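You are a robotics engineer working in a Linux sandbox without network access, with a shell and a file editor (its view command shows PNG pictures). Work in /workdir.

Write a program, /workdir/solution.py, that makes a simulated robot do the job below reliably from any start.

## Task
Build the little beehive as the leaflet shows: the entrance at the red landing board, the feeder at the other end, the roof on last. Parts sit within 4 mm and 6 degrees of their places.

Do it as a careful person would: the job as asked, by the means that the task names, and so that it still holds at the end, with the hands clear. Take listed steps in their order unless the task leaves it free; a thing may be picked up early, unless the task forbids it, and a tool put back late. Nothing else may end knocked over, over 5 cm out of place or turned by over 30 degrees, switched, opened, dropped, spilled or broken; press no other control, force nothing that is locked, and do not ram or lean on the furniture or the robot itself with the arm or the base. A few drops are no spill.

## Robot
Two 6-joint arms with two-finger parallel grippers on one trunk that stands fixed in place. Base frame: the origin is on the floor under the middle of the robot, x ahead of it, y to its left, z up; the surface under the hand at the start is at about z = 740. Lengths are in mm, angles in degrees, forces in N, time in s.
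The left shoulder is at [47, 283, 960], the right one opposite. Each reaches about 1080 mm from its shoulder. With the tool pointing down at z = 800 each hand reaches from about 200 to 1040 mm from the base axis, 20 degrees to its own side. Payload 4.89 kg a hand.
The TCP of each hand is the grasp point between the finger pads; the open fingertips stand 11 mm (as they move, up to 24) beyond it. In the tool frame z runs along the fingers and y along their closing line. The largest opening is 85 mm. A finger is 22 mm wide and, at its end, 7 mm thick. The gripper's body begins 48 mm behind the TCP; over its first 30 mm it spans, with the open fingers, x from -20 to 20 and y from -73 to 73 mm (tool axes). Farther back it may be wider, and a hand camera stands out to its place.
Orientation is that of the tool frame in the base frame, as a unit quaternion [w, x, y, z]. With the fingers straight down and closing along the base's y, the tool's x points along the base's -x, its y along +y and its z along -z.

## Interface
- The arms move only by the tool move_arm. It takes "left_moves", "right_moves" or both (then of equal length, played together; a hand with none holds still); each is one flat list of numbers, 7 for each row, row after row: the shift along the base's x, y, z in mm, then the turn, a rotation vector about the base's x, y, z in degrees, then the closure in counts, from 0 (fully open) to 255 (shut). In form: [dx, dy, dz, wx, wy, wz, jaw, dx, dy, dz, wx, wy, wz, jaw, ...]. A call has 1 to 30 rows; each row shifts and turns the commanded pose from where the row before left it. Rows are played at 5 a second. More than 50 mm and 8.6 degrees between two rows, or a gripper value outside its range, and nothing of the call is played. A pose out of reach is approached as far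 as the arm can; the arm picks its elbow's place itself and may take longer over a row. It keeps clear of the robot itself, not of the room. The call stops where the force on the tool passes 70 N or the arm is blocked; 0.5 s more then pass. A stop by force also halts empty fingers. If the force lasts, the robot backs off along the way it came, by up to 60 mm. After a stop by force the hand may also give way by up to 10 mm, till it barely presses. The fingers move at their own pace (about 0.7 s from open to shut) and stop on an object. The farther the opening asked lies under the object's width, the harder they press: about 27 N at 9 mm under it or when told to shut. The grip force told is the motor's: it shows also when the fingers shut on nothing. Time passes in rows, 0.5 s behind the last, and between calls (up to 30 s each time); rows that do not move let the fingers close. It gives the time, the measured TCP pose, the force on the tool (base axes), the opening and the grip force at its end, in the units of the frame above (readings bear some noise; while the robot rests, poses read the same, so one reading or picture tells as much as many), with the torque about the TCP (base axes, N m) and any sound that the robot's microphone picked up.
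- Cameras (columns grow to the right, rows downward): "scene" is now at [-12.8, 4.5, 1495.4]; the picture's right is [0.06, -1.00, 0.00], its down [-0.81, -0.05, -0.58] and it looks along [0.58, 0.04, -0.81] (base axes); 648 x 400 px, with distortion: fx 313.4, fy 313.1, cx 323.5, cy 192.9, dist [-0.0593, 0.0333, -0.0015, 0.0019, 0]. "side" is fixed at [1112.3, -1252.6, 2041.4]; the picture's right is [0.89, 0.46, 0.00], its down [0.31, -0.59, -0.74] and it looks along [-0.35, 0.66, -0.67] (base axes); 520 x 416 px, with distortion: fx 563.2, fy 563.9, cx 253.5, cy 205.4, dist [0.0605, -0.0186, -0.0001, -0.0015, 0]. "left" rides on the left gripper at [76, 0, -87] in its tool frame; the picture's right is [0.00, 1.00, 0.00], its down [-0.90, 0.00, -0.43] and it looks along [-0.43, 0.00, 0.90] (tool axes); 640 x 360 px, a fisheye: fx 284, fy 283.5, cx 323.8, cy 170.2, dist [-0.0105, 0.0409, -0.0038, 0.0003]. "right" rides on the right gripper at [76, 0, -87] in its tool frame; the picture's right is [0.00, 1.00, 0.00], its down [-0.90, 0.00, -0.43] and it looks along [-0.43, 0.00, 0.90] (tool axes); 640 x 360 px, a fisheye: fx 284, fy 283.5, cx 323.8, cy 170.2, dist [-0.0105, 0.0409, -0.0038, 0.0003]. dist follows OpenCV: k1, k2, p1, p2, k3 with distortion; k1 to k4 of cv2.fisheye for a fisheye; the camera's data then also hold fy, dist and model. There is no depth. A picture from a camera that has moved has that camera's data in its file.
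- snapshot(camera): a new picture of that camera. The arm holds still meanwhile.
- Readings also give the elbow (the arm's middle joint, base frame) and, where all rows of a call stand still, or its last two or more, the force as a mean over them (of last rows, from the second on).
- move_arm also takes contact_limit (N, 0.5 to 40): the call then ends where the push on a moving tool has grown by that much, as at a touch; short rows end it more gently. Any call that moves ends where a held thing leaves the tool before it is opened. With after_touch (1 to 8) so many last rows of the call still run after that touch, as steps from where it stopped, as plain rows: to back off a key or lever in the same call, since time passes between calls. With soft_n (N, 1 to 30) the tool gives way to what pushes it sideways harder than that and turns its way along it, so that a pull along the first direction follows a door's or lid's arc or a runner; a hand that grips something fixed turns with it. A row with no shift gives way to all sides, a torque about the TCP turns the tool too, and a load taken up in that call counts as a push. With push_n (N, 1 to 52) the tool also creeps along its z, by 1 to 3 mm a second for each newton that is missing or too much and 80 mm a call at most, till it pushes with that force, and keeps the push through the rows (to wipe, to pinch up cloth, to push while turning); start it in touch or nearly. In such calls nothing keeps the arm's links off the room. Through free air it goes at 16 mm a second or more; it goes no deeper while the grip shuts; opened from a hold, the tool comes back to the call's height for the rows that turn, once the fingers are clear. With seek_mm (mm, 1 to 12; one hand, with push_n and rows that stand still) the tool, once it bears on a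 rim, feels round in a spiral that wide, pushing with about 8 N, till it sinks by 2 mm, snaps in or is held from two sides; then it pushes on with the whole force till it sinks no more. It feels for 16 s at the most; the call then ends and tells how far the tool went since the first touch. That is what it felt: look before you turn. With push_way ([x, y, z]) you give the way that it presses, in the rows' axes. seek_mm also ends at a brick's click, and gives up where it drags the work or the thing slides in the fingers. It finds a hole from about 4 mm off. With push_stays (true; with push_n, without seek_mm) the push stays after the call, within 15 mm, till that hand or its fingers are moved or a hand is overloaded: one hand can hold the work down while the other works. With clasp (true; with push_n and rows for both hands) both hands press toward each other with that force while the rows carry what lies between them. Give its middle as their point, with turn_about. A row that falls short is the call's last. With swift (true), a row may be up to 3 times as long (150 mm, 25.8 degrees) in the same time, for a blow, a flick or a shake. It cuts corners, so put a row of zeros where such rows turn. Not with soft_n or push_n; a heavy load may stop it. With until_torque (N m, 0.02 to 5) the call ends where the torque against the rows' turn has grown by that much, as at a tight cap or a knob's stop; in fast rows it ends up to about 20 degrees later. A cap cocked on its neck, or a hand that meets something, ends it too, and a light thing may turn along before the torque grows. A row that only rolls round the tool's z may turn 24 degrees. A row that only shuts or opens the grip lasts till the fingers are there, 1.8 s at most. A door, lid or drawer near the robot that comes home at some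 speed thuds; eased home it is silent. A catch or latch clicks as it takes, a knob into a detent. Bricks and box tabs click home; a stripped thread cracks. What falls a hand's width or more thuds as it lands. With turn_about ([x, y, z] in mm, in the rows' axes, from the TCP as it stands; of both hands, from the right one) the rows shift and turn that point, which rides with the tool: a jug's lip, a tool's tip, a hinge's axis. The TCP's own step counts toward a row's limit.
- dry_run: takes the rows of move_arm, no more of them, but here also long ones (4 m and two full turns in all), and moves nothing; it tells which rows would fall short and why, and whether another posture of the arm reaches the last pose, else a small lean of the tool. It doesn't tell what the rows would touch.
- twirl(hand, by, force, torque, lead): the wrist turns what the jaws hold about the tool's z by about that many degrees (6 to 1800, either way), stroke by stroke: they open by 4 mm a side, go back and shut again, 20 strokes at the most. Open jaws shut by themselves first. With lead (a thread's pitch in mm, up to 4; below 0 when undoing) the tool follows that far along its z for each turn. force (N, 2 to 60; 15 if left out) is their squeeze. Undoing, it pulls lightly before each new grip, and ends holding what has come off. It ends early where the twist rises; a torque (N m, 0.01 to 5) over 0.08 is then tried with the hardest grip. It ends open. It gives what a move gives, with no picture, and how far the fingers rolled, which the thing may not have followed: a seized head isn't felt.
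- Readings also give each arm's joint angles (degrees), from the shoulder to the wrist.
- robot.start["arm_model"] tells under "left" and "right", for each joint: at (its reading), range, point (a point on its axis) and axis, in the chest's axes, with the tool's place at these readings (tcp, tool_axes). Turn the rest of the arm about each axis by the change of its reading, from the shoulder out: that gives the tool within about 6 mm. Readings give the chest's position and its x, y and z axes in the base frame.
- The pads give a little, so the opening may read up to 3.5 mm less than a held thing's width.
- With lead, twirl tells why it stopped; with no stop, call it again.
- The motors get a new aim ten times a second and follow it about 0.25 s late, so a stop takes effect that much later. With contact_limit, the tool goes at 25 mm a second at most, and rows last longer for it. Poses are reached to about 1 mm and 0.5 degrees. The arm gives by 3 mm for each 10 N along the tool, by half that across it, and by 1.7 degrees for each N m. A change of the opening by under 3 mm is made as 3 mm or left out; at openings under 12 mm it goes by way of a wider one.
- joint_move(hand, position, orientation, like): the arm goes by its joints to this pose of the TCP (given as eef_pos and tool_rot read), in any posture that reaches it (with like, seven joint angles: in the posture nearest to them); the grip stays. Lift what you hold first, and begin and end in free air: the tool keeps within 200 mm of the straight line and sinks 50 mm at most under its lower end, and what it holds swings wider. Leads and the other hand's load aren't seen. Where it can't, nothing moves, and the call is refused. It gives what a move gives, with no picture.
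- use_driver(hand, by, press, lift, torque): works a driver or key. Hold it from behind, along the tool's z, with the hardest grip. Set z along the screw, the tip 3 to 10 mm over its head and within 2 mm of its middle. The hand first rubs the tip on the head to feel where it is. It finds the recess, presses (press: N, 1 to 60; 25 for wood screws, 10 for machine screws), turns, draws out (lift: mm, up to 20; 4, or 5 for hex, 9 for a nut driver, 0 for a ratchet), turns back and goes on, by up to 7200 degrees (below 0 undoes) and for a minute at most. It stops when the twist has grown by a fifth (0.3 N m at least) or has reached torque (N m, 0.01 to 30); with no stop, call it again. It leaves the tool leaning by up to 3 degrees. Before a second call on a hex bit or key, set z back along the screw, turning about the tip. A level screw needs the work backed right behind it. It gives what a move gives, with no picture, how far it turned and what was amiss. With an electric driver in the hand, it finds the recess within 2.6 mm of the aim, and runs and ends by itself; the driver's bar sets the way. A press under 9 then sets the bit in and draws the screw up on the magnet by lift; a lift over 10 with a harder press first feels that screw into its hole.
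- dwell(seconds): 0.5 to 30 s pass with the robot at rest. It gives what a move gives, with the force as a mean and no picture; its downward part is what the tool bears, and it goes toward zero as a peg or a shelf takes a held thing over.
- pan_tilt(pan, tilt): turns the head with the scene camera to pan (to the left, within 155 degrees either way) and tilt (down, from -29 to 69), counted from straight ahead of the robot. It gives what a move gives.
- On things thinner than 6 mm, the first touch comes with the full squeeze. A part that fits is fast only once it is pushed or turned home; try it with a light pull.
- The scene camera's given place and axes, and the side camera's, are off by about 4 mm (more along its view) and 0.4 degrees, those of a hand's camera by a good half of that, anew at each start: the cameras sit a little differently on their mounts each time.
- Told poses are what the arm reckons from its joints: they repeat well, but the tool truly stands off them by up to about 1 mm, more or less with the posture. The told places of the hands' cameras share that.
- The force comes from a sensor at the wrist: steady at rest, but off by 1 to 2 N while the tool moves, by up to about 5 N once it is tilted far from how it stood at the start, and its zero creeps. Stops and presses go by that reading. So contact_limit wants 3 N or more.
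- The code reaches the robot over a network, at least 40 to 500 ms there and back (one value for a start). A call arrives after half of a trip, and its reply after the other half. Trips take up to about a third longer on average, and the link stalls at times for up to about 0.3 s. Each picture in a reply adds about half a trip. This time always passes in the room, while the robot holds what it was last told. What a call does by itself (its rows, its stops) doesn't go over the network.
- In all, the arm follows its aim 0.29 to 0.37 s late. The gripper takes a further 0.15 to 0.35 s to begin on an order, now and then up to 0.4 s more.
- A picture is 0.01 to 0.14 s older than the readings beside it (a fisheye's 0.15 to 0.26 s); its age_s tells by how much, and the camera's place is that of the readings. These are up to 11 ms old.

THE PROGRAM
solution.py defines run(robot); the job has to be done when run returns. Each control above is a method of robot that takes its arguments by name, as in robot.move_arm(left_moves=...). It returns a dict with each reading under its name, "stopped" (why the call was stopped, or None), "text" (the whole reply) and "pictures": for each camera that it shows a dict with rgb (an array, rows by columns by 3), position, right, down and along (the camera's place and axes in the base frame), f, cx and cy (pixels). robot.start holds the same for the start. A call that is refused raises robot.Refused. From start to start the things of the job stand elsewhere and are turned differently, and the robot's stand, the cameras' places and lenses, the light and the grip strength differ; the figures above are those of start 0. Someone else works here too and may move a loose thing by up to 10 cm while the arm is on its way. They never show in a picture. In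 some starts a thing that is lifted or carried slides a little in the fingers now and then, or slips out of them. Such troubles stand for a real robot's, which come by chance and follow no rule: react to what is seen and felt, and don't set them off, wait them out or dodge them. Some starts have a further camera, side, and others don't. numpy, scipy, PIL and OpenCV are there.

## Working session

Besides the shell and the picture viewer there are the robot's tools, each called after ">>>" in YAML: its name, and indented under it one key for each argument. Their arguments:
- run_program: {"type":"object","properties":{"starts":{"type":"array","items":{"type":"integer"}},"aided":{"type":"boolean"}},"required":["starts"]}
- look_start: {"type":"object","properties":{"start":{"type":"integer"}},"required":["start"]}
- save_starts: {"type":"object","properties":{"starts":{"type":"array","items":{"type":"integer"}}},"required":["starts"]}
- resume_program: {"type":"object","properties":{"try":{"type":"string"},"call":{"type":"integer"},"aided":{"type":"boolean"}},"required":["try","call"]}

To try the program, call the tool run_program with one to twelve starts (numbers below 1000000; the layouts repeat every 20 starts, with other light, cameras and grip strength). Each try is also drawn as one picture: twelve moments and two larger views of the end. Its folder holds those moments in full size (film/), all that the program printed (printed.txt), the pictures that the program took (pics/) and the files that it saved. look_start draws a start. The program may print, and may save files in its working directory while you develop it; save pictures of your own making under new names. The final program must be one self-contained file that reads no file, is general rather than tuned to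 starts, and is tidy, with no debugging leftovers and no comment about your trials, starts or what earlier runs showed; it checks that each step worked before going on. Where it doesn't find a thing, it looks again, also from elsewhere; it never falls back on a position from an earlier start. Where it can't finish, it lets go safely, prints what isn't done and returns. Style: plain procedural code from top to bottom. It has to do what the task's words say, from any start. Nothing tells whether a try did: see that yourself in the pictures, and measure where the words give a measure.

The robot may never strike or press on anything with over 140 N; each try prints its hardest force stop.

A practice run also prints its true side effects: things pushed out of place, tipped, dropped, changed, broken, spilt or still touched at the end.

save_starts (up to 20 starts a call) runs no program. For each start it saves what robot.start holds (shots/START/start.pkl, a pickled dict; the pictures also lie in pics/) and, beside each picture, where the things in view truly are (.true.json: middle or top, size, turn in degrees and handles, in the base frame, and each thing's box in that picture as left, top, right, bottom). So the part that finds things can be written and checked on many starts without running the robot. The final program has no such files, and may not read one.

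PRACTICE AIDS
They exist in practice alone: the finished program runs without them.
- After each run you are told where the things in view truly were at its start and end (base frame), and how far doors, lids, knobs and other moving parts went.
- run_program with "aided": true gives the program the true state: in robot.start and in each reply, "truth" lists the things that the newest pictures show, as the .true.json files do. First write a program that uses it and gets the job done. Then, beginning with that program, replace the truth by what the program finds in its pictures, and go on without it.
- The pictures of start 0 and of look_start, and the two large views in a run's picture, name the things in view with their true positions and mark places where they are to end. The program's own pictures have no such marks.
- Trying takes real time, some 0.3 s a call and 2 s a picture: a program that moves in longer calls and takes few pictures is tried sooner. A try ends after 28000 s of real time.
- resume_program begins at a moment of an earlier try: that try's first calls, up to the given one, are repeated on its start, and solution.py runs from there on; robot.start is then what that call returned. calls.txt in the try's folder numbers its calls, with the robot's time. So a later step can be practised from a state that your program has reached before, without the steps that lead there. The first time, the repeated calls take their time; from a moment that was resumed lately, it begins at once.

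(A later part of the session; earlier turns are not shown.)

View /workdir/dev/s1.png

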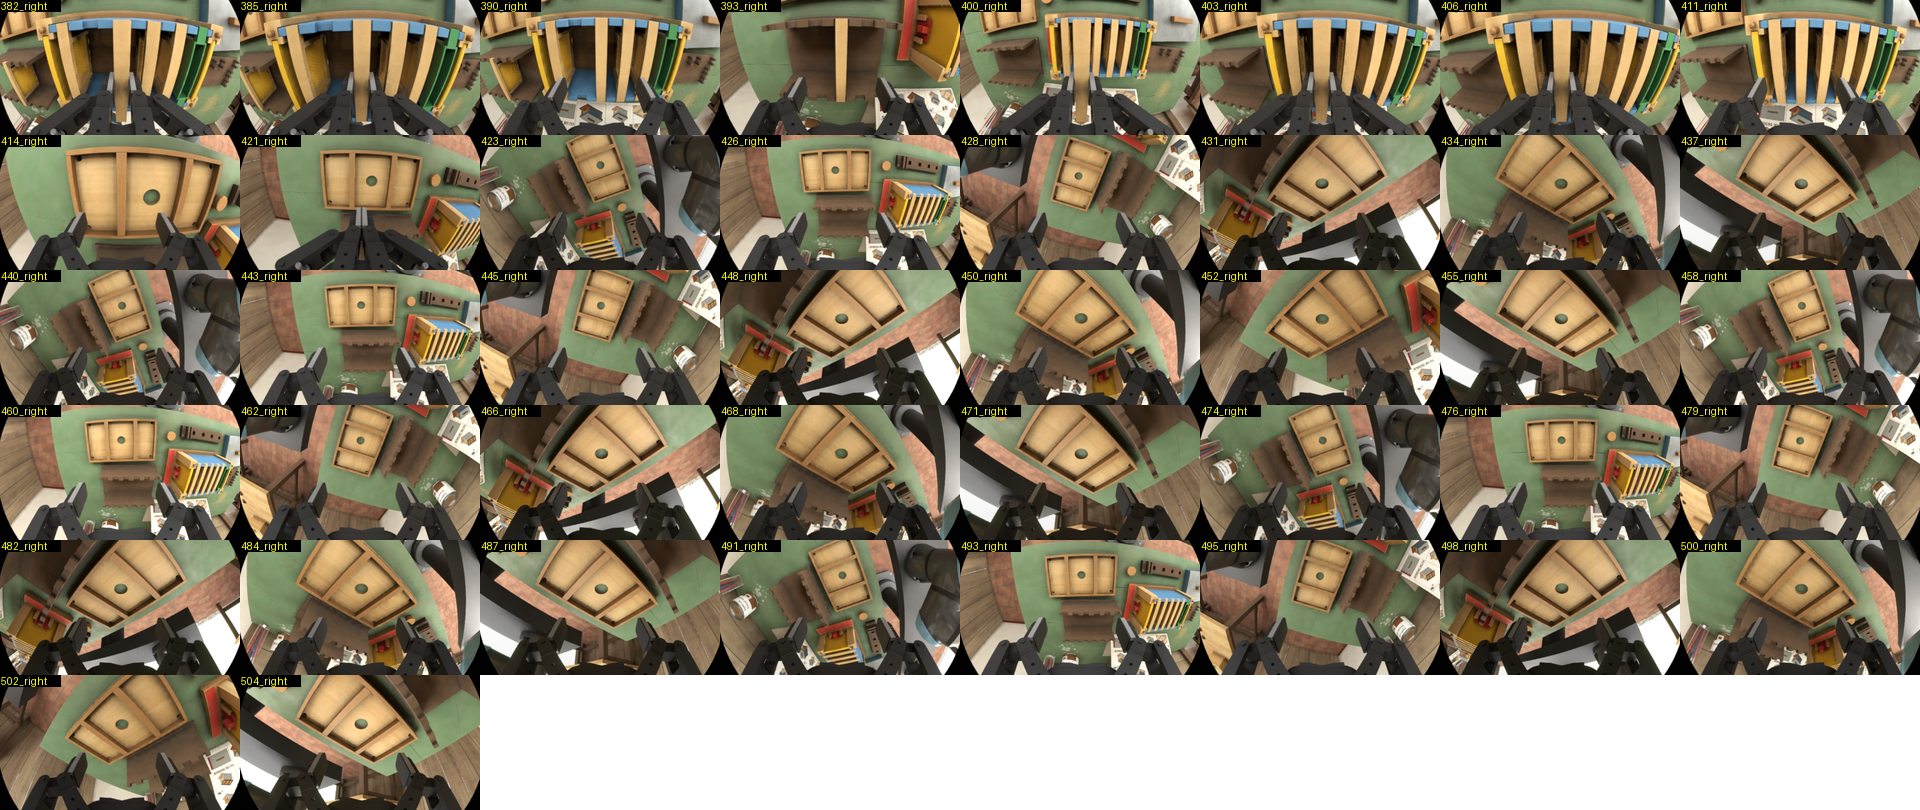

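View /workdir/dev/s2.png

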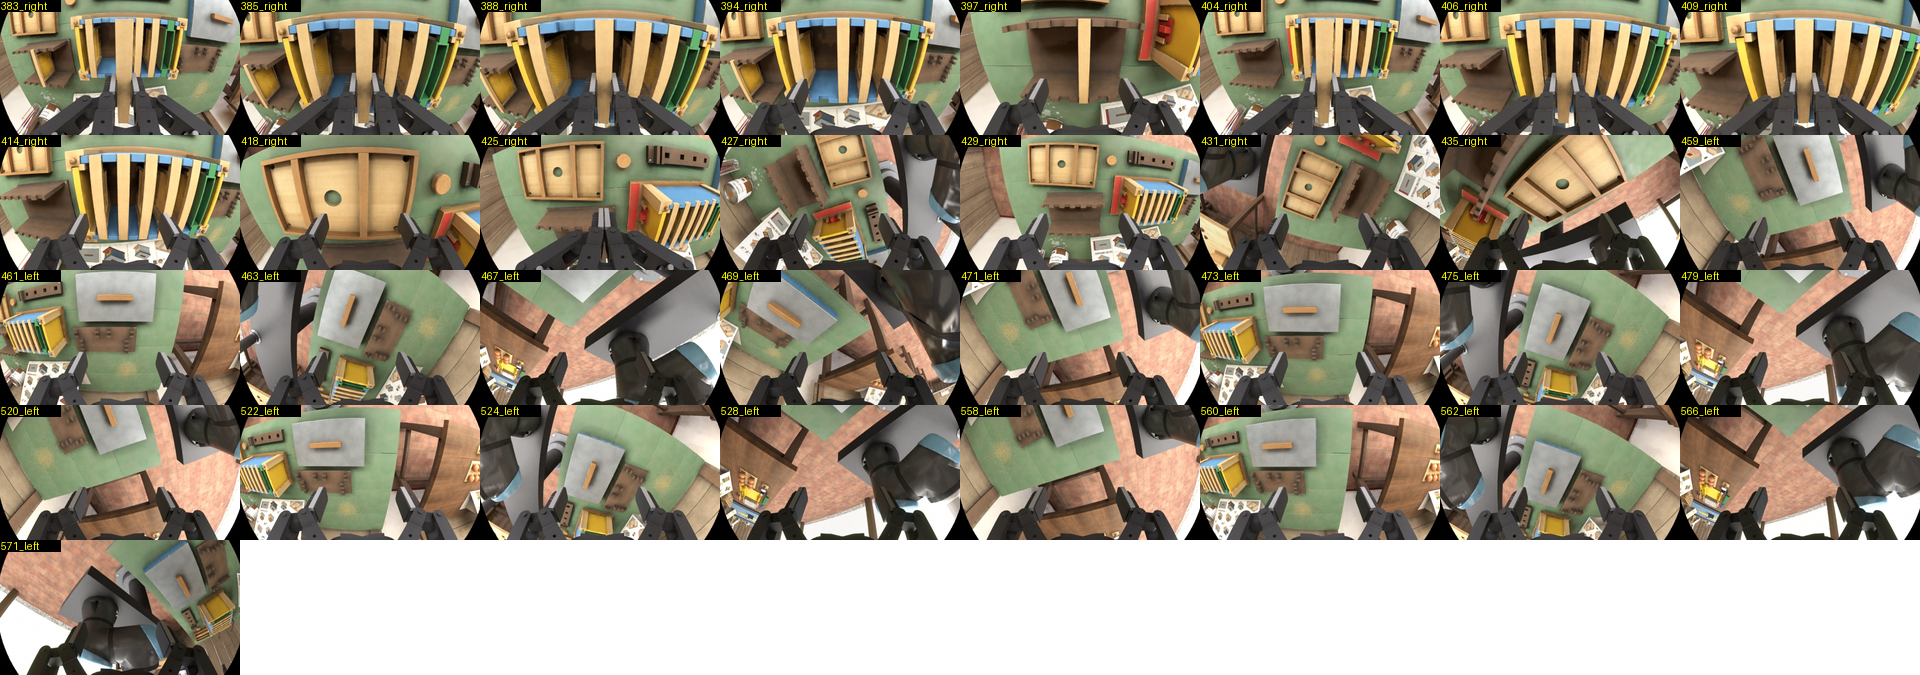

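```bash
cd /workdir && cat src/80_job.py | head -365
```

```text
# ---------------------------------------------------------------- taking and fitting a part

# The offsets of the tries at a seat, along the fingers' closing line and across it.
TRIALS = ((0, 0), (0, 0), (1.5, 0), (-1.5, 0), (0, 1.5), (0, -1.5), (0, 3), (0, -3))


def is_holding(hand, grip):
    return max(grip["width"] - 4.5, 0.5) < grip_width(hand) < grip["width"] + 3


def is_firm(part):
    grip = part["grip"]
    return is_holding(part["hand"], grip) and distance(part["pose"], inv(grip["pose"])) < grip["slack"]


def lose(part):
    """Forgets a part that is no longer where it was, and looks for it again."""
    last_seen = tool_pose(part["hand"]) @ part["pose"] if part["hand"] else part["pose"]
    THINGS[:] = all_but(part)
    search_for(part["kind"], last_seen)


def standoff(pose, grip):
    """Where the open hand stands to look at what it grips at this pose."""
    return with_room(pose @ shift(z=-grip["back"]), hand_boxes(WIDEST))


def grasp(hand, part, grip):
    """Looks at the part from the hand's standoff and grips it. True if it is held."""
    lean = 1.5 if lean_of(part["pose"]) > 1.5 or part["kind"] == "slide" else 0.1
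    height = 1.5 if loose_parts("hand") else 0.3
    measure(part, [look(hand)], (1.5, height, lean, 1), THINGS)
    if part["match"] <= 0.25:
        return False
    goal = part["pose"] @ grip["approach"]
    set_jaws(hand, grip["opening"])
    near = [goal @ shift(z=-grip["back"]), goal @ shift(z=-grip["depth"] - 4)]
    if not (move(hand, near, 25, 2) or move(hand, [goal], 4, 2, contact_limit=6)):
        x, _, z = (inv(tool_pose(hand)) @ goal)[:3, 3]
        set_jaws(hand, 0)
        move(hand, [part["pose"] @ pose for pose in grip["swing"]], 5, contact_limit=20)
        if is_holding(hand, grip):
            part.update(hand=hand, grip=grip, support=0, pose=shift(x, 0, z) @ inv(grip["pose"]))
            return True
        set_jaws(hand, grip["opening"])
    move(hand, near[:1], 15)
    return False


def take(hand, part, grip):
    """Goes to the part, grips it and lifts it. True if it is held."""
    if travel(hand, standoff(part["pose"] @ grip["approach"], grip), WIDEST):
        part.setdefault("missed by", []).append(hand)
        return False
    if grasp(hand, part, grip):
        part["home"] = tool_pose(hand) @ part["pose"]
        move(hand, [shift(z=25) @ tool_pose(hand)], 10, 1)
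        if is_holding(hand, grip):
            return True
    lose(part)
    return False


def align_by_lug(part, view):
    """Corrects the pose of a frame or of the feeder along its top bar, of which few edges tell. The bar's end is the
    first edge on the way out along the lug that lies below the camera."""
    if part["kind"] not in ("frame", "feeder"):
        return
    pose, (end, _, top) = pose_in(view, part), part["model"]["boxes"][:, :, 1].max(0)
    side, ways = np.sign(apply(inv(pose), eye_of(view)[:3, 3])[0]), np.arange(-10, 10, 0.25)
    points = np.stack(np.broadcast_arrays(side * (end + ways[:, None]), np.arange(-4, 5), top), -1)
    pixels = project(view, apply(pose, points))
    colours = sample(view["lab"], pixels).mean(1)
    strength = np.linalg.norm(colours[4:] - colours[:-4], axis=1)
    edges = ways[2:-3][(strength[:-1] > 8) & (strength[:-1] >= strength[1:])]
    if len(edges) and sample(colour_mask(view, KINDS[part["kind"]][1]), pixels[:8]).mean() > 0.4:
        part["pose"] = part["pose"] @ shift(side * edges[0])


def measure_held(part, view):
    """Measures the part in the fingers. It lies as before, unless the view clearly shows that it has slid down or
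    aside, or swung about the pads. The slide shows too few edges to tell more than the first."""
    def better(best, start, slips, spread, margin):
        poses = [pads @ slip @ inv(pads) @ start for slip in slips]
        support, pose = best_fit(part, poses, [view], spread, inv(start) @ pads)
        return (support, pose) if support > best[0] + margin else best

    gripped = inv(part["grip"]["pose"])
    pads = view["tool"] @ gripped @ part["grip"]["pads"]
    pads = inv(view["tool"]) @ shift(*pads[:3, 3]) @ turn(z=yaw_of(pads @ turn(z=90)) - 90)
    down = [shift(z=-way) for way in np.arange(0, part["grip"]["depth"] - 1, 4)]
    swings, aside = [turn(y=angle) for angle in range(-36, 37, 4)], [shift(way) for way in (-9, -4, 4, 9)]
    best = better((0, part["pose"]), part["pose"], [shift()], (0.3, 0.3, 0.4, 0.15, 0.3, 0.2), 0)
    best = better(best, gripped, down, (0.3, 0.3, 1.2, 0.15, 0.4, 0.2), 0.07)
    if part["kind"] != "slide":
        if best[0] < max(0.3, part["support"] - 0.12):
            best = better(best, best[1], swings, (1.5, 0.4, 3, 0.4, 1.5, 0.4), 0.15)
        best = better(best, best[1], aside, (1.5, 0.3, 1.5, 0.15, 0.6, 0.2), 0.13)
    part["support"], part["pose"] = best
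    align_by_lug(part, view)


def sight(part, base):
    """Measures the part in the fingers and the base below it. False if the base isn't there."""
    view = look(part["hand"])
    if is_holding(part["hand"], part["grip"]):
        measure_held(part, view)
    return adjust(base, [view])


def off_seat(part, base, seat):
    """How high the held part stands over its seat, and how far it leans from there."""
    pose, home = tool_pose(part["hand"]) @ part["pose"], base["pose"] @ seat
    return pose[2, 3] - home[2, 3], lean_of(pose @ inv(home))


def lower(part, base, seat, entry):
    """Brings the held part over its seat and lowers it there by feel. True once it is in."""
    def tool_at(height, x=0.0, y=0.0):
        return shift(z=height) @ base["pose"] @ seat @ shift(x, y) @ inv(part["pose"])

    hand, drop, closing = part["hand"], part["grip"]["drop"], yaw_of(part["grip"]["pads"] @ turn(z=90))
    off_wall = -12 if part["kind"] == "slide" and base is STATE["hive"] else 0
    top = base["model"]["boxes"][:, 2].max() - apply(seat, corners_of(part["model"]["boxes"]))[:, 2].min()
    travel(hand, tool_at(max(top, entry) + 30, y=off_wall))
    if not sight(part, base):
        return False
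    for offset in TRIALS @ turn(z=closing)[:2, :2].T:
        if is_firm(part):
            move(hand, [tool_at(entry + 12, y=off_wall / 2)], 10, 3, contact_limit=8)
            sight(part, base)
        if not is_firm(part):
            break
        move(hand, [tool_at(entry + 4, *offset)], 4, 2, contact_limit=8)
        move(hand, [tool_at(max(entry - 10, drop), *offset)], 1.5, 2, contact_limit=8)
        sight(part, base)
        height, lean = off_seat(part, base, seat)
        if is_holding(hand, part["grip"]) and height < max(entry - 5, drop + 2) and lean < 3:
            for force in (10, 18, 28):
                if height > drop + 8:
                    move(hand, [tool_at(drop + 4, *offset)], 5, contact_limit=force)
                move(hand, [tool_at(drop or -3, *offset)], 1.5, contact_limit=force)
                height, lean = off_seat(part, base, seat)
                if not drop + 2 <= height < drop + 10:
                    break
            if height < drop + 10:
                return True
        move(hand, [shift(z=max(entry + 18 - height, 3)) @ tool_pose(hand)], 10)
    return False


def let_go(part):
    hand, grip, gripping = part["hand"], part["grip"], tool_pose(part["hand"])
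    part.update(hand=None, pose=gripping @ part["pose"])
    set_jaws(hand, grip["width"] + RELEASE)
    move(hand, [gripping @ shift(z=-grip["back"]), standoff(gripping, grip)], 10)
    set_jaws(hand, WIDEST)


def put_back(part):
    """Sets a part that doesn't go in down where it was taken from."""
    hand, home = part["hand"], part["home"] @ inv(part["pose"])
    travel(hand, shift(z=100) @ home)
    move(hand, [shift(z=-2) @ home], 3, contact_limit=6)
    let_go(part)


def sits(part, base, seat, entry, views):
    """Checks in the views that the part is in its place: no higher or leaning pose may suit it clearly better."""
    part["pose"] = base["pose"] @ seat
    adjust(base, views)
    home, middle = base["pose"] @ seat, shift(*centre_of(part["model"]))
    support, part["pose"] = best_fit(part, [home], views, (0.8, 0.5, 0.7, 0.1, 0.2, 0.3), middle)
    amiss = [shift(z=up) @ home @ turn(y=tilt) for up in np.arange(6, min(entry, 30) + 4, 5) for tilt in (-4, 0, 4)]
    amiss_support, amiss_pose = best_fit(part, amiss, views, (0.8, 0.5, 1.5, 0.1, 1.2, 0.3), middle)
    if amiss_support > support + 0.1:
        support, part["pose"] = amiss_support, amiss_pose
    align_by_lug(part, views[0])
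    part["match"] = support * min(1.0, colour_share(part, KINDS[part["kind"]][1], views, THINGS) / 0.4)
    return part["match"] > 0.2 and distance(part["pose"], home) < 3.5


def deliver(part, base, seat, entry):
    """Fits the held part into its seat, lets go and checks it. True if it sits there."""
    hand = part["hand"]
    if not take_over(hand):
        return False
    for _ in range(2):
        if lower(part, base, seat, entry):
            let_go(part)
            views = [look(hand)]
            if sits(part, base, seat, entry, views):
                return True
            if sits(part, base, seat, entry, views + looks_around(hand, shift(*middle_of(part)))):
                return True
            if part["match"] <= 0.2:
                lose(part)
            return False
        if not is_holding(hand, part["grip"]):
            lose(part)
            return False
        if not is_firm(part):
            break
        STATE["hive"]["measured by"] = None
        measure_hive(hand)
    put_back(part)
    return False


def join_hive(part, seat):
    """Makes the seated part a piece of the hive's model."""
    hive, model = STATE["hive"], part["model"]
    ends = np.stack([apply(seat, model["boxes"][:, :, i]) for i in (0, 1)], 2)
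    edges = np.c_[apply(seat, model["edges"][:, :3]), model["edges"][:, 3:] @ seat[:3, :3].T]
    hive["model"] = {"boxes": np.vstack([hive["model"]["boxes"], np.sort(ends, 2)]),
                     "edges": np.vstack([hive["model"]["edges"], edges])}
    THINGS[:] = all_but(part)


# ---------------------------------------------------------------- passing a part from hand to hand

def hold_out(part, tool):
    """Makes the held part and its hand count as things that stand still, with the tool at this pose."""
    model = shape([], plain=hand_boxes(part["grip"]["opening"]))
    THINGS.append({"kind": "hand", "model": model, "pose": tool, "hand": None})
    part.update(hand=None, pose=tool @ part["pose"])


def hold_on(part, hand):
    """Makes the part that was held out count as held by this hand again."""
    part.update(hand=hand, pose=inv(THINGS.pop()["pose"]) @ part["pose"])


def way_to_accept(hand, part, seats):
    """The grip and the seat with which the hand can best take the part that is held out to it, or None."""
    grips = [grip for grip in grips_of(part["kind"]) if not grip["swing"]]
    found = ways([part], grips, STATE["hive"], seats, [STATE["hive"]], {hand: 0})
    return next(((grip, seat) for (_, _, grip, seat), _ in found), None)


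def meeting_pose(part, seats):
    """The tool pose in which the hand best holds the top of its part out to the other hand, or None."""
    giver, side = part["hand"], side_of(part["hand"])
    poses = [shift(520, 0, table_height() + 380) @ turn(z=yaw) @ turn(x=side * tilt) @ turn(z=roll)
             @ shift(*-centre_of(part["model"])) @ inv(part["pose"])
             for tilt, yaw, roll in product((45, 20, 70), (0, -30, 30, -60, 60), range(0, 360, 30))]
    for pose in sorted(poses, key=lambda pose: side * pose[1, 2] + pose[2, 2]):
        if side * pose[1, 2] < -0.4 and can_reach(giver, pose, THINGS) and room_around(giver, pose) > 15:
            hold_out(part, pose)
            way = way_to_accept(other_than(giver), part, seats)
            hold_on(part, giver)
            if way:
                return pose
    return None


def accept(hand, part, seats):
    """Measures the part that is held out, which may have swung about the pads, and grips it. Gives its seat, or None."""
    pads = inv(part["pose"]) @ THINGS[-1]["pose"] @ inv(part["grip"]["pose"]) @ part["grip"]["pads"]
    views = looks_around(hand, part["pose"] @ shift(z=part["model"]["boxes"][:, 2].max()))
    swung = [dict(part, pose=part["pose"] @ pads @ turn(y=angle) @ inv(pads)) for angle in range(-90, 91, 6)]
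    evidence = [(fit(trial, views, (4, 1.5, 5, 1, 2.5, 1), all_but(part), pads) - CHANCE).sum() for trial in swung]
    part["pose"] = swung[np.argmax(evidence)]["pose"]
    way = views and way_to_accept(hand, part, seats)
    if way and not travel(hand, standoff(part["pose"] @ way[0]["pose"], way[0]), WIDEST) and grasp(hand, part, way[0]):
        return way[1]
    return None


def withdraw(hand):
    move(hand, [tool_pose(hand) @ shift(z=-90)], 15)
    park(hand)


def hand_over(part, seats):
    """Passes the held part to the other hand, in a grip that suits one of the seats. Gives that seat, or None."""
    giver, taker, grip = part["hand"], other_than(part["hand"]), part["grip"]
    for _ in range(3):
        pose = meeting_pose(part, seats)
        if pose is None or travel(giver, pose) or not is_holding(giver, grip):
            break
        hold_out(part, tool_pose(giver))
        STATE["working"] = taker
        seat = accept(taker, part, seats)
        if seat is not None:
            THINGS.pop()
            set_jaws(giver, grip["opening"])
            withdraw(giver)
            part["home"] = with_room(at_height(shift(*part["home"][:3, 3]), table_height() + 20), part["model"]["boxes"])
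            return seat
        withdraw(taker)
        hold_on(part, giver)
        STATE["working"] = giver
    (put_back if is_holding(giver, grip) else lose)(part)
    return None


# ---------------------------------------------------------------- the job

def lying_slides():
    return [slide for slide in loose_parts("slide") if lean_of(slide["pose"]) > 10]


def pick_up_slide():
    """A lying slide can only be taken by its edges. Takes it so, on its way to the holder where it will stand."""
    for rack in loose_parts("post rack"):
        for _ in range(3):
            obstacles = [thing for thing in THINGS if thing["kind"] not in ("post", "slide")]
            burden = {hand: sum(crossing(other_than(hand), post["pose"]) for post in loose_parts("post"))
                      for hand in free_hands()}
            option = choose(lying_slides(), edge_grips(), rack, [turn(z=90), turn(z=-90)], obstacles, burden)
            if option:
                hand, slide, grip, slide["seat"] = option
                take(hand, slide, grip)


def stand_slide():
    """Stands a slide that is held by its edges in its holder."""
    for slide in [thing for thing in THINGS if thing["hand"]]:
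        if deliver(slide, loose_parts("post rack")[0], slide["seat"], 20):
            slide["pose"] = slide["pose"] @ turn(x=3.5)  # it leans toward its tab


def free_both_hands():
    for part in [thing for thing in THINGS if thing["hand"]]:
        if take_over(part["hand"]):
            put_back(part)


def stand_up(part):
    """Makes room round a part that leans on something: the shut fingertips press on its top and draw it upright."""
    def top_of(pose):
        return shift(*apply(pose, (0, 0, part["model"]["boxes"][:, 2].max())))

    above = inv(part["pose"]) @ top_of(part["pose"]) @ turn(z=yaw_of(part["pose"]))
    touches = [make_grip(above @ pads_at((x, 0, 7), yaw), 0, 0, 0, cost=abs(x) / 10)
               for x in (0, -25, 25) for yaw in (90, 270)]
    option = 2 < lean_of(part["pose"]) < 35 and choose([part], touches, part, [shift()], all_but(part))
    if option:
        hand, _, touch, _ = option
        start, draw = part["pose"] @ touch["pose"], top_of(upright(part["pose"])) @ inv(top_of(part["pose"]))
        if not (travel(hand, shift(z=30) @ start, 0) or move(hand, [start], 4, 2, contact_limit=4)):
            if move(hand, [shift(z=-12) @ start], 0.8, contact_limit=3):
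                move(hand, [draw @ tool_pose(hand)], 1.5, 2, push_n=5)
        move(hand, [shift(z=30) @ tool_pose(hand)], 4)


def fetch(parts, seats):
    """Brings one of the parts into a hand that can fit it, if need be by way of the other hand.
    Gives the part and the seat that suits its grip, or None."""
    hive, part = STATE["hive"], parts[0]
    option = choose(parts, grips_of(part["kind"]), hive, seats, unlike(part["kind"]))
    if option:
        hand, part, grip, seat = option
        measure_hive(hand)
        return (part, seat) if take(hand, part, grip) else None
    free_both_hands()
    option = choose([part], rough_grips(part), part, [shift()], all_but(part))
    if option:
        hand, _, grip, _ = option
        measure_hive(other_than(hand))
        seat = hand_over(part, seats) if take_over(hand) and take(hand, part, grip) else None
        return None if seat is None else (part, seat)
    if not part.pop("strayed", False):
        stand_up(part)
```

```bash
cd /workdir && sed -n '1,45p;94,173p' src/75_survey.py; cat src/70_plan.py
```

```text
# ---------------------------------------------------------------- surveying the bench

def table_height():
    return STATE["hive"]["pose"][2, 3] - FLOOR_HEIGHT


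def over_hive(x, y, z):
    return shift(*(STATE["hive"]["pose"][:3, 3] + vec(x, y, z)))


def park(hand):
    """Moves the hand aside, by its joints if the straight way fails. True if it got there."""
    goal = shift(430, side_of(hand) * 600, table_height() + 340) @ DOWN
    if travel(hand, goal, rest=0):
        call("joint_move", hand=hand, position=goal[:3, 3].tolist(), orientation=[0, 0, 1, 0],
             like=list(STATE["robot"].start["arm_model"][hand]["at"]))
    return distance(tool_pose(hand), goal) < 50


def take_over(hand):
    """Makes this hand the working one. False if the other can't move aside."""
    if STATE["working"] in (hand, None) or park(STATE["working"]):
        STATE["working"] = hand
    return STATE["working"] == hand


def looks_from(hand, poses):
    views = []
    for pose in poses if take_over(hand) else []:
        while room_around(hand, pose) < 15:
            pose = shift(z=20) @ pose
        if can_reach(hand, pose) and not travel(hand, pose, None if held_by(hand) else WIDEST):
            views.append(look(hand))
    return views


def find_floor(views, area, model):
    """The floor board, with what stands on it, found by its red landing board."""
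    found = []
    for _, pose in proposals(views, MODELS["landing board"], "red", [shift(z=FLOOR_HEIGHT)], area, 2)[0]:
        for yaw in (0, 180):
            hive = dict(make_thing("floor", pose @ turn(z=yaw) @ shift(-153.1)), model=model)
            found.append((fit(hive, views, (6, 6, 0.1, 0.01, 0.01, 3)).mean(), hive))
    support, hive = max(found, key=lambda entry: entry[0], default=(0, None))
    return hive if support > 0.2 else None

def looks_around(hand, pose):
    """Close views of the pose's origin from four sides of its z axis."""
    return looks_from(hand, [pose @ turn(z=yaw) @ turn(y=-20) @ DOWN @ shift(z=-140) for yaw in (135, 45, -45, -135)])


def hand_near(point):
    """The free hand that best looks at this point."""
    return max(free_hands(), key=lambda hand: side_of(hand) * point[1] + 100 * (hand == STATE["working"]))


def area_around(point, radius):
    return (point[0] - radius, point[0] + radius), (point[1] - radius, point[1] + radius), table_height()


def confirmed(kind, guess, views):
    """Looks closely at what may be a part of this kind. True, and the part is known from then on, if it is one."""
    middle = middle_of(guess)
    THINGS.append(guess)
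    close = looks_around(hand_near(middle), shift(*middle))
    THINGS.pop()
    views = [claim_edges(view, THINGS) for view in close] + nearest_views(views, middle, 1)
    parts = [identify(kind, guess["pose"], views, THINGS, True)]
    parts += find(kind, views, area_around(middle, 50), THINGS, 1, True)
    parts = [identify(kind, part["pose"], views, THINGS, True) for part in parts]
    part = max(parts, key=lambda part: (part["match"] - CHANCE) * np.sqrt(part["samples"]))
    lowest = apply(part["pose"], corners_of(part["model"]["boxes"]))[:, 2].min()
    is_there = part["match"] > 0.29 and lowest > table_height() - 4 and is_plausible(part, THINGS, True)
    if is_there and part["kind"] == kind:
        THINGS.append(dict(part, strayed=True))
        return True
    return False


def search_for(kind, last_seen=None):
    """Looks for one more part of a kind, first near where it was last seen, then on each patch of the bench."""
    places = [over_hive(x, y, 0) for x, y in product((-70, 140), (0, -380, 380))]
    if last_seen is not None:
        places = sorted([last_seen] + places, key=lambda place: distance(place, last_seen))
    for x, y, _ in [place[:3, 3] for place in places]:
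        above = shift(max(x, STATE["hive"]["pose"][0, 3] - 110), y, table_height() + 320)
        poses = [above @ turn(z=yaw) @ DOWN for yaw in (70, 0, -70)]
        views = [claim_edges(view, THINGS) for view in looks_from(hand_near((x, y)), poses)]
        if any(confirmed(kind, part, views) for part in find(kind, views, area_around((x, y), 200), THINGS, 3, True)):
            return True
    return False


def best_fit(thing, poses, views, spread, pivot=np.eye(4)):
    """The support and the pose of the best among the fits that begin at these poses."""
    trials = [dict(thing, pose=pose) for pose in poses]
    supports = [fit(trial, views, spread, all_but(thing), pivot).mean() for trial in trials]
    return max(supports), trials[np.argmax(supports)]["pose"]


def adjust(base, views):
    """Corrects the pose of the hive or of a rack. False if the views show that it isn't about there."""
    support, pose = best_fit(base, [base["pose"]], views, (1.2, 1.2, 0.1, 0.01, 0.01, 0.3))
    far_support, far_pose = best_fit(base, [base["pose"]], views, (6, 6, 0.1, 0.01, 0.01, 2))
    if far_support > support + 0.08:
        support, pose = far_support, far_pose
    if support > 0.28:
        base["pose"] = pose
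    return support > 0.28 or support == 0


def measure_hive(hand):
    """Each arm reckons its poses a little differently, so the hand measures the hive for itself."""
    hive = STATE["hive"]
    if hive["measured by"] == hand:
        return
    for height in max(hive["model"]["boxes"][:, 2].max() + 90, 170), 320, 320:
        views = looks_from(hand, [over_hive(0, 0, height) @ turn(z=yaw) @ DOWN for yaw in (90, -90)])
        if adjust(hive, views):
            fit(hive, views, (0.5, 0.5, 0.7, 0.01, 0.01, 0.2), THINGS, search=False)
            break
        hive.update(find_floor(views, bench_area(), hive["model"]) or {})
    hive["measured by"] = hand


# ---------------------------------------------------------------- choosing the hand, the part and the grip

LUG_SEAT = WALL_HEIGHT - NOTCH_DEPTH
STEPS = ([("post", shift(i * HALF_LENGTH, j * HALF_WIDTH) @ turn(z=90 * k)) for k, (i, j) in enumerate(CORNERS)]
         + [("side wall", shift(y=s * HALF_WIDTH)) for s in (-1, 1)]
         + [("plain wall", shift(-HALF_LENGTH) @ turn(z=90)), ("entrance wall", shift(HALF_LENGTH) @ turn(z=90)),
            ("slide", shift(HALF_LENGTH + 7.5) @ turn(z=90)),
            ("feeder", shift(NOTCHES[0], 0, LUG_SEAT - 85) @ turn(z=90))]
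         + [("frame", shift(NOTCHES[k], 0, LUG_SEAT - 83) @ turn(z=90)) for k in (5, 1, 2, 3, 4)]
         + [("crown board", shift(z=WALL_HEIGHT)), ("cork", shift(z=WALL_HEIGHT - 0.5)),
            ("roof", shift(z=WALL_HEIGHT - 6.5))])

# For each kind: the height over its seat at which it begins to engage, and the turns that leave it the same.
FITS = {"post": (16, (0,)), "side wall": (110, (0, 180)), "plain wall": (110, (0, 180)), "entrance wall": (110, (0,)),
        "slide": (32, (0,)), "feeder": (NOTCH_DEPTH, (0, 180)), "frame": (NOTCH_DEPTH, (0, 180)),
        "crown board": (9, (0, 180)), "cork": (12.5, (0, 90, 180, 270)), "roof": (30, (0, 180))}
RELEASE = 4.5  # how much wider than a part the fingers open to let it go


def pads_at(point, yaw, tilt=0.0):
    return shift(*point) @ turn(z=yaw) @ turn(y=tilt) @ DOWN


def make_grip(pads, depth, width, play, drop=0.0, cost=0.0, slack=np.inf):
    """A hold on a part: the pads meet it over this depth round their pose, and come in with play on each side of its
    width. With drop, the part is let go that far over its seat, because the fingers have no room lower down. A part
    that slides in the fingers by more than the slack is taken anew. The hand comes from so far back."""
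    pose = pads @ shift(z=depth / 2 - tip_reach(width))
    return {"pads": pads, "pose": pose, "approach": pose, "swing": [], "depth": depth, "width": width,
            "opening": width + 2 * play, "drop": drop, "cost": cost, "slack": slack, "back": max(45, depth + 17)}


def grips_of(kind):
    """The holds with which a part of this kind can be fitted."""
    if kind == "post":
        return ([make_grip(pads_at((0, 0, WALL_HEIGHT - depth / 2), yaw), depth, 28, 7, cost=cost)
                 for depth, cost in ((40, 0), (28, 2)) for yaw in (0, 90, 180, 270)]
                + [make_grip(pads_at((0, 0, 92), yaw, tilt), 14, 28, 5, cost=8 + abs(tilt) / 30)
                   for yaw in (0, 90, 180, 270) for tilt in (-45, -30, 30, 45)])
    if kind == "slide":
        return [make_grip(pads_at((0, -16.5, 38.5), 90, -tilt), 15, 14, 3.5, cost=tilt / 20) for tilt in (11, 14, 17, 20)]
    if kind == "feeder":
        return [make_grip(pads_at((0, s * 10.5, 94 - depth / 2), yaw), depth, 3, 2.8, cost=cost)
                for depth, cost in ((32, 0), (24, 2)) for s in (-1, 1) for yaw in (0, 180)]
    if kind == "frame":
        return [make_grip(pads_at((0, 0, 92 - depth / 2), yaw), depth, 16, 3, drop, cost)
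                for depth, drop, cost in ((18, 0, 0), (10.5, 5.5, 5.5), (6.5, 2, 18)) for yaw in (0, 180)]
    if kind == "crown board":
        return [make_grip(pads_at((s * 52, 0, 17), yaw, tilt), 14 - abs(tilt) / 3, 14, 7, cost=abs(tilt) / 5)
                for s in (-1, 1) for yaw in (90, 270) for tilt in (0, -15, 15)]
    if kind == "cork":
        return [make_grip(pads_at((0, 0, 17), yaw, tilt), 11, 38, 6, cost=abs(tilt) / 10)
                for yaw in range(0, 360, 30) for tilt in (0, 20)]
    if kind == "roof":
        return [make_grip(pads_at((0, 0, 49), yaw, tilt), 19 - abs(tilt) / 3, 20, 7, cost=abs(tilt) / 5)
                for yaw in (0, 180) for tilt in (0, -15, 15)]
    aside = 72 if kind == "side wall" else 40
    grips = [make_grip(pads_at((x, 0, WALL_HEIGHT - depth / 2), yaw), depth, 10, 6,
                       cost=cost + abs(x) / 6, slack=depth - 14)
             for depth, cost in ((42, 0), (32, 2), (24, 4)) for yaw in (0, 180) for x in (0, -aside, aside)]
    return grips + slanted_grips(kind, grips)


def edge_grips():
    """Holds on the slide's side edges, from behind: for a slide that lies where its tab can't be gripped."""
    return [make_grip(pads_at((0, 0, height), yaw, side * lean), 13, 50, 3.5, drop, cost=lean / 30 + drop / 10)
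            for height, drop in ((33, 3), (24, 9)) for yaw, side in ((90, 1), (270, -1))
            for lean in (0, 15, 30, 45, 57, 70)]


def slanted(grip, boxes, slant, side):
    """This hold on a wall that lies flat: the hand comes at a slant and reaches under the rim with one finger.
    As it rises along the swing, the wall turns about its far rim into line with the fingers."""
    angle, width, rim = np.radians(slant), grip["width"], grip["pads"] @ shift(z=-grip["depth"] / 2)
    length = apply(inv(rim), corners_of(boxes))[:, 2].max()
    reach = (grip["depth"] - width * np.tan(angle)) * np.cos(angle)  # of the fingertips beyond the rim
    gap = (width + reach * np.sin(angle)) / np.cos(angle)
    approach = shift(y=-side * width / 2) @ turn(x=side * slant) @ shift(0, side * gap / 2, reach - tip_reach(gap))
    swing = [rim @ shift(0, side * (length * np.sin(a) + up), length * (1 - np.cos(a))) @ approach
             for a, up in ((0.35 * angle, 0), (0.7 * angle, 0), (angle, 0), (angle, 12))]
    return dict(grip, approach=rim @ approach, swing=swing, opening=gap + 7, cost=grip["cost"] + 6 + slant / 10)


def slanted_grips(kind, grips):
    return [slanted(grip, MODELS[kind]["boxes"], slant, side) for grip in grips for slant in (20, 35, 45, 55)
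            for side in (-1, 1) if "wall" in kind and grip["depth"] == 32 and 20 <= grip["opening"] <= 22]


def piece_grips(boxes, axes):
    """Holds across each narrow one of the boxes, with the tool turned to these axes. Those that meet it with
    little of the pads, or far from the whole's middle, cost more."""
    grips, middle = [], shift(*corners_of(boxes).mean(0))
    for low, high in np.sort(apply(inv(axes), boxes.transpose(0, 2, 1)), 1):
        places = low[0] - 3, low[0] + 8, (low[0] + high[0]) / 2, high[0] - 8, high[0] + 3
        for x, depth, play in product(places, (32, 24, 14, 8.5, 4), (5, 2) if high[1] - low[1] < 40 else ()):
            pads = axes @ shift(x, (low[1] + high[1]) / 2, low[2] + depth / 2)
            patch = min(x + 11, high[0]) - max(x - 11, low[0]), min(depth, high[2] - low[2])
            cost = (40 + distance(pads, middle)) / np.sqrt(np.prod(patch)) + 3 / play
            grips.append(make_grip(pads, depth, high[1] - low[1], play, cost=cost))
    return grips


def rough_grips(part):
    """Holds from above on a part that lies awkwardly, which leave room for the other hand to take it over."""
    def gap_to(pose, boxes, tool, opening):
        return separation(tool, hand_boxes(opening), pose, boxes, -60 * tool[:3, 2])

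    kind, grips = part["kind"], []
    boxes = MODELS["post's ends" if kind == "post" else kind]["boxes"]
    for axes in Rotation.create_group("O").as_rotvec(degrees=True):
        grips += piece_grips(boxes, turn(*axes))
    others = [other for other in grips_of(kind) if not other["swing"]]
    return [grip for grip in grips + slanted_grips(kind, grips)
            if lean_of(part["pose"] @ grip["approach"]) > 120 > lean_of(grip["pose"])
            and gap_to(np.eye(4), boxes, grip["approach"], grip["opening"]) > 1
            and gap_to(np.eye(4), boxes, grip["pose"], grip["width"] + 1) > 0
            and any(gap_to(grip["pose"], hand_boxes(grip["opening"]), other["pose"], other["opening"]) > 8
                    for other in others)]


def loose_parts(kind):
    return [thing for thing in THINGS if thing["kind"] == kind and not thing["hand"]]


def all_but(part):
    return [thing for thing in THINGS if thing is not part]


def unlike(kind):
    return [thing for thing in THINGS if thing["kind"] != kind]


def side_of(hand):
    return 1 if hand == "left" else -1


def other_than(hand):
    return "right" if hand == "left" else "left"


def free_hands():
    return [hand for hand in HANDS if not held_by(hand)]


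def awkwardness(pose, opening, back, obstacles):
    """The cost of bringing the hand to this pose: infinite without room, else growing with narrowness and wrist turn."""
    if lean_of(pose) < 105:
        return np.inf
    boxes, up = hand_boxes(opening), (0, 0, 200)
    gap = min(clearance(start, boxes, obstacles, sweep)
              for start, sweep in ((pose, -back * pose[:3, 2]), (pose, up), (pose @ shift(z=-back), up)))
    return 12 / (gap + 1) + np.linalg.norm(step_of(pose @ inv(DOWN))[3:]) / 180 if gap > 0.3 else np.inf


def crossing(hand, pose):
    """The cost of having the hand's wrist on the other arm's side."""
    return max(0, -side_of(hand) * apply(pose, (0, 0, -250))[1] / 150) ** 2


def ways(parts, grips, base, seats, obstacles, burden):
    """The ways to bring one of the parts to one of the seats on the base, the easiest first: hand, part, grip and seat,
    with the tool's first and last pose. The burden names the hands that may do it, each with a further cost.
    A part that is its own base is only to be lifted."""
    options = []
    for grip in grips:
        holding = grip["approach" if any(part is base for part in parts) else "pose"]
        ends = [shift(z=grip["drop"]) @ base["pose"] @ seat @ holding for seat in seats]
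        end_costs = [awkwardness(end, grip["width"] + RELEASE, grip["back"], obstacles) for end in ends]
        for part in parts:
            start = part["pose"] @ grip["approach"]
            cost = grip["cost"] + awkwardness(start, grip["opening"], grip["back"], all_but(part))
            for hand in burden:
                bother = burden[hand] + 10 * part.get("missed by", []).count(hand)
                for seat, end, end_cost in zip(seats, ends, end_costs):
                    total = cost + end_cost + bother + crossing(hand, start) + crossing(hand, end)
                    options.append((total, (hand, part, grip, seat), (start, end)))
    for cost, option, poses in sorted(options, key=lambda entry: entry[0]):
        if cost < np.inf and all(can_reach(option[0], shift(z=up) @ pose, obstacles)
                                 for pose in poses for up in (0, 150)):
            yield option, poses


def choose(parts, grips, base, seats, obstacles, burden=None):
    """The easiest of the ways that the robot finds clear, or None. Its hand becomes the working one."""
    burden = burden or {hand: hand != STATE["working"] for hand in free_hands()}
    return next((option for option, poses in ways(parts, grips, base, seats, obstacles, burden)
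                 if take_over(option[0]) and way_is_clear(option[0], *poses)), None)
```

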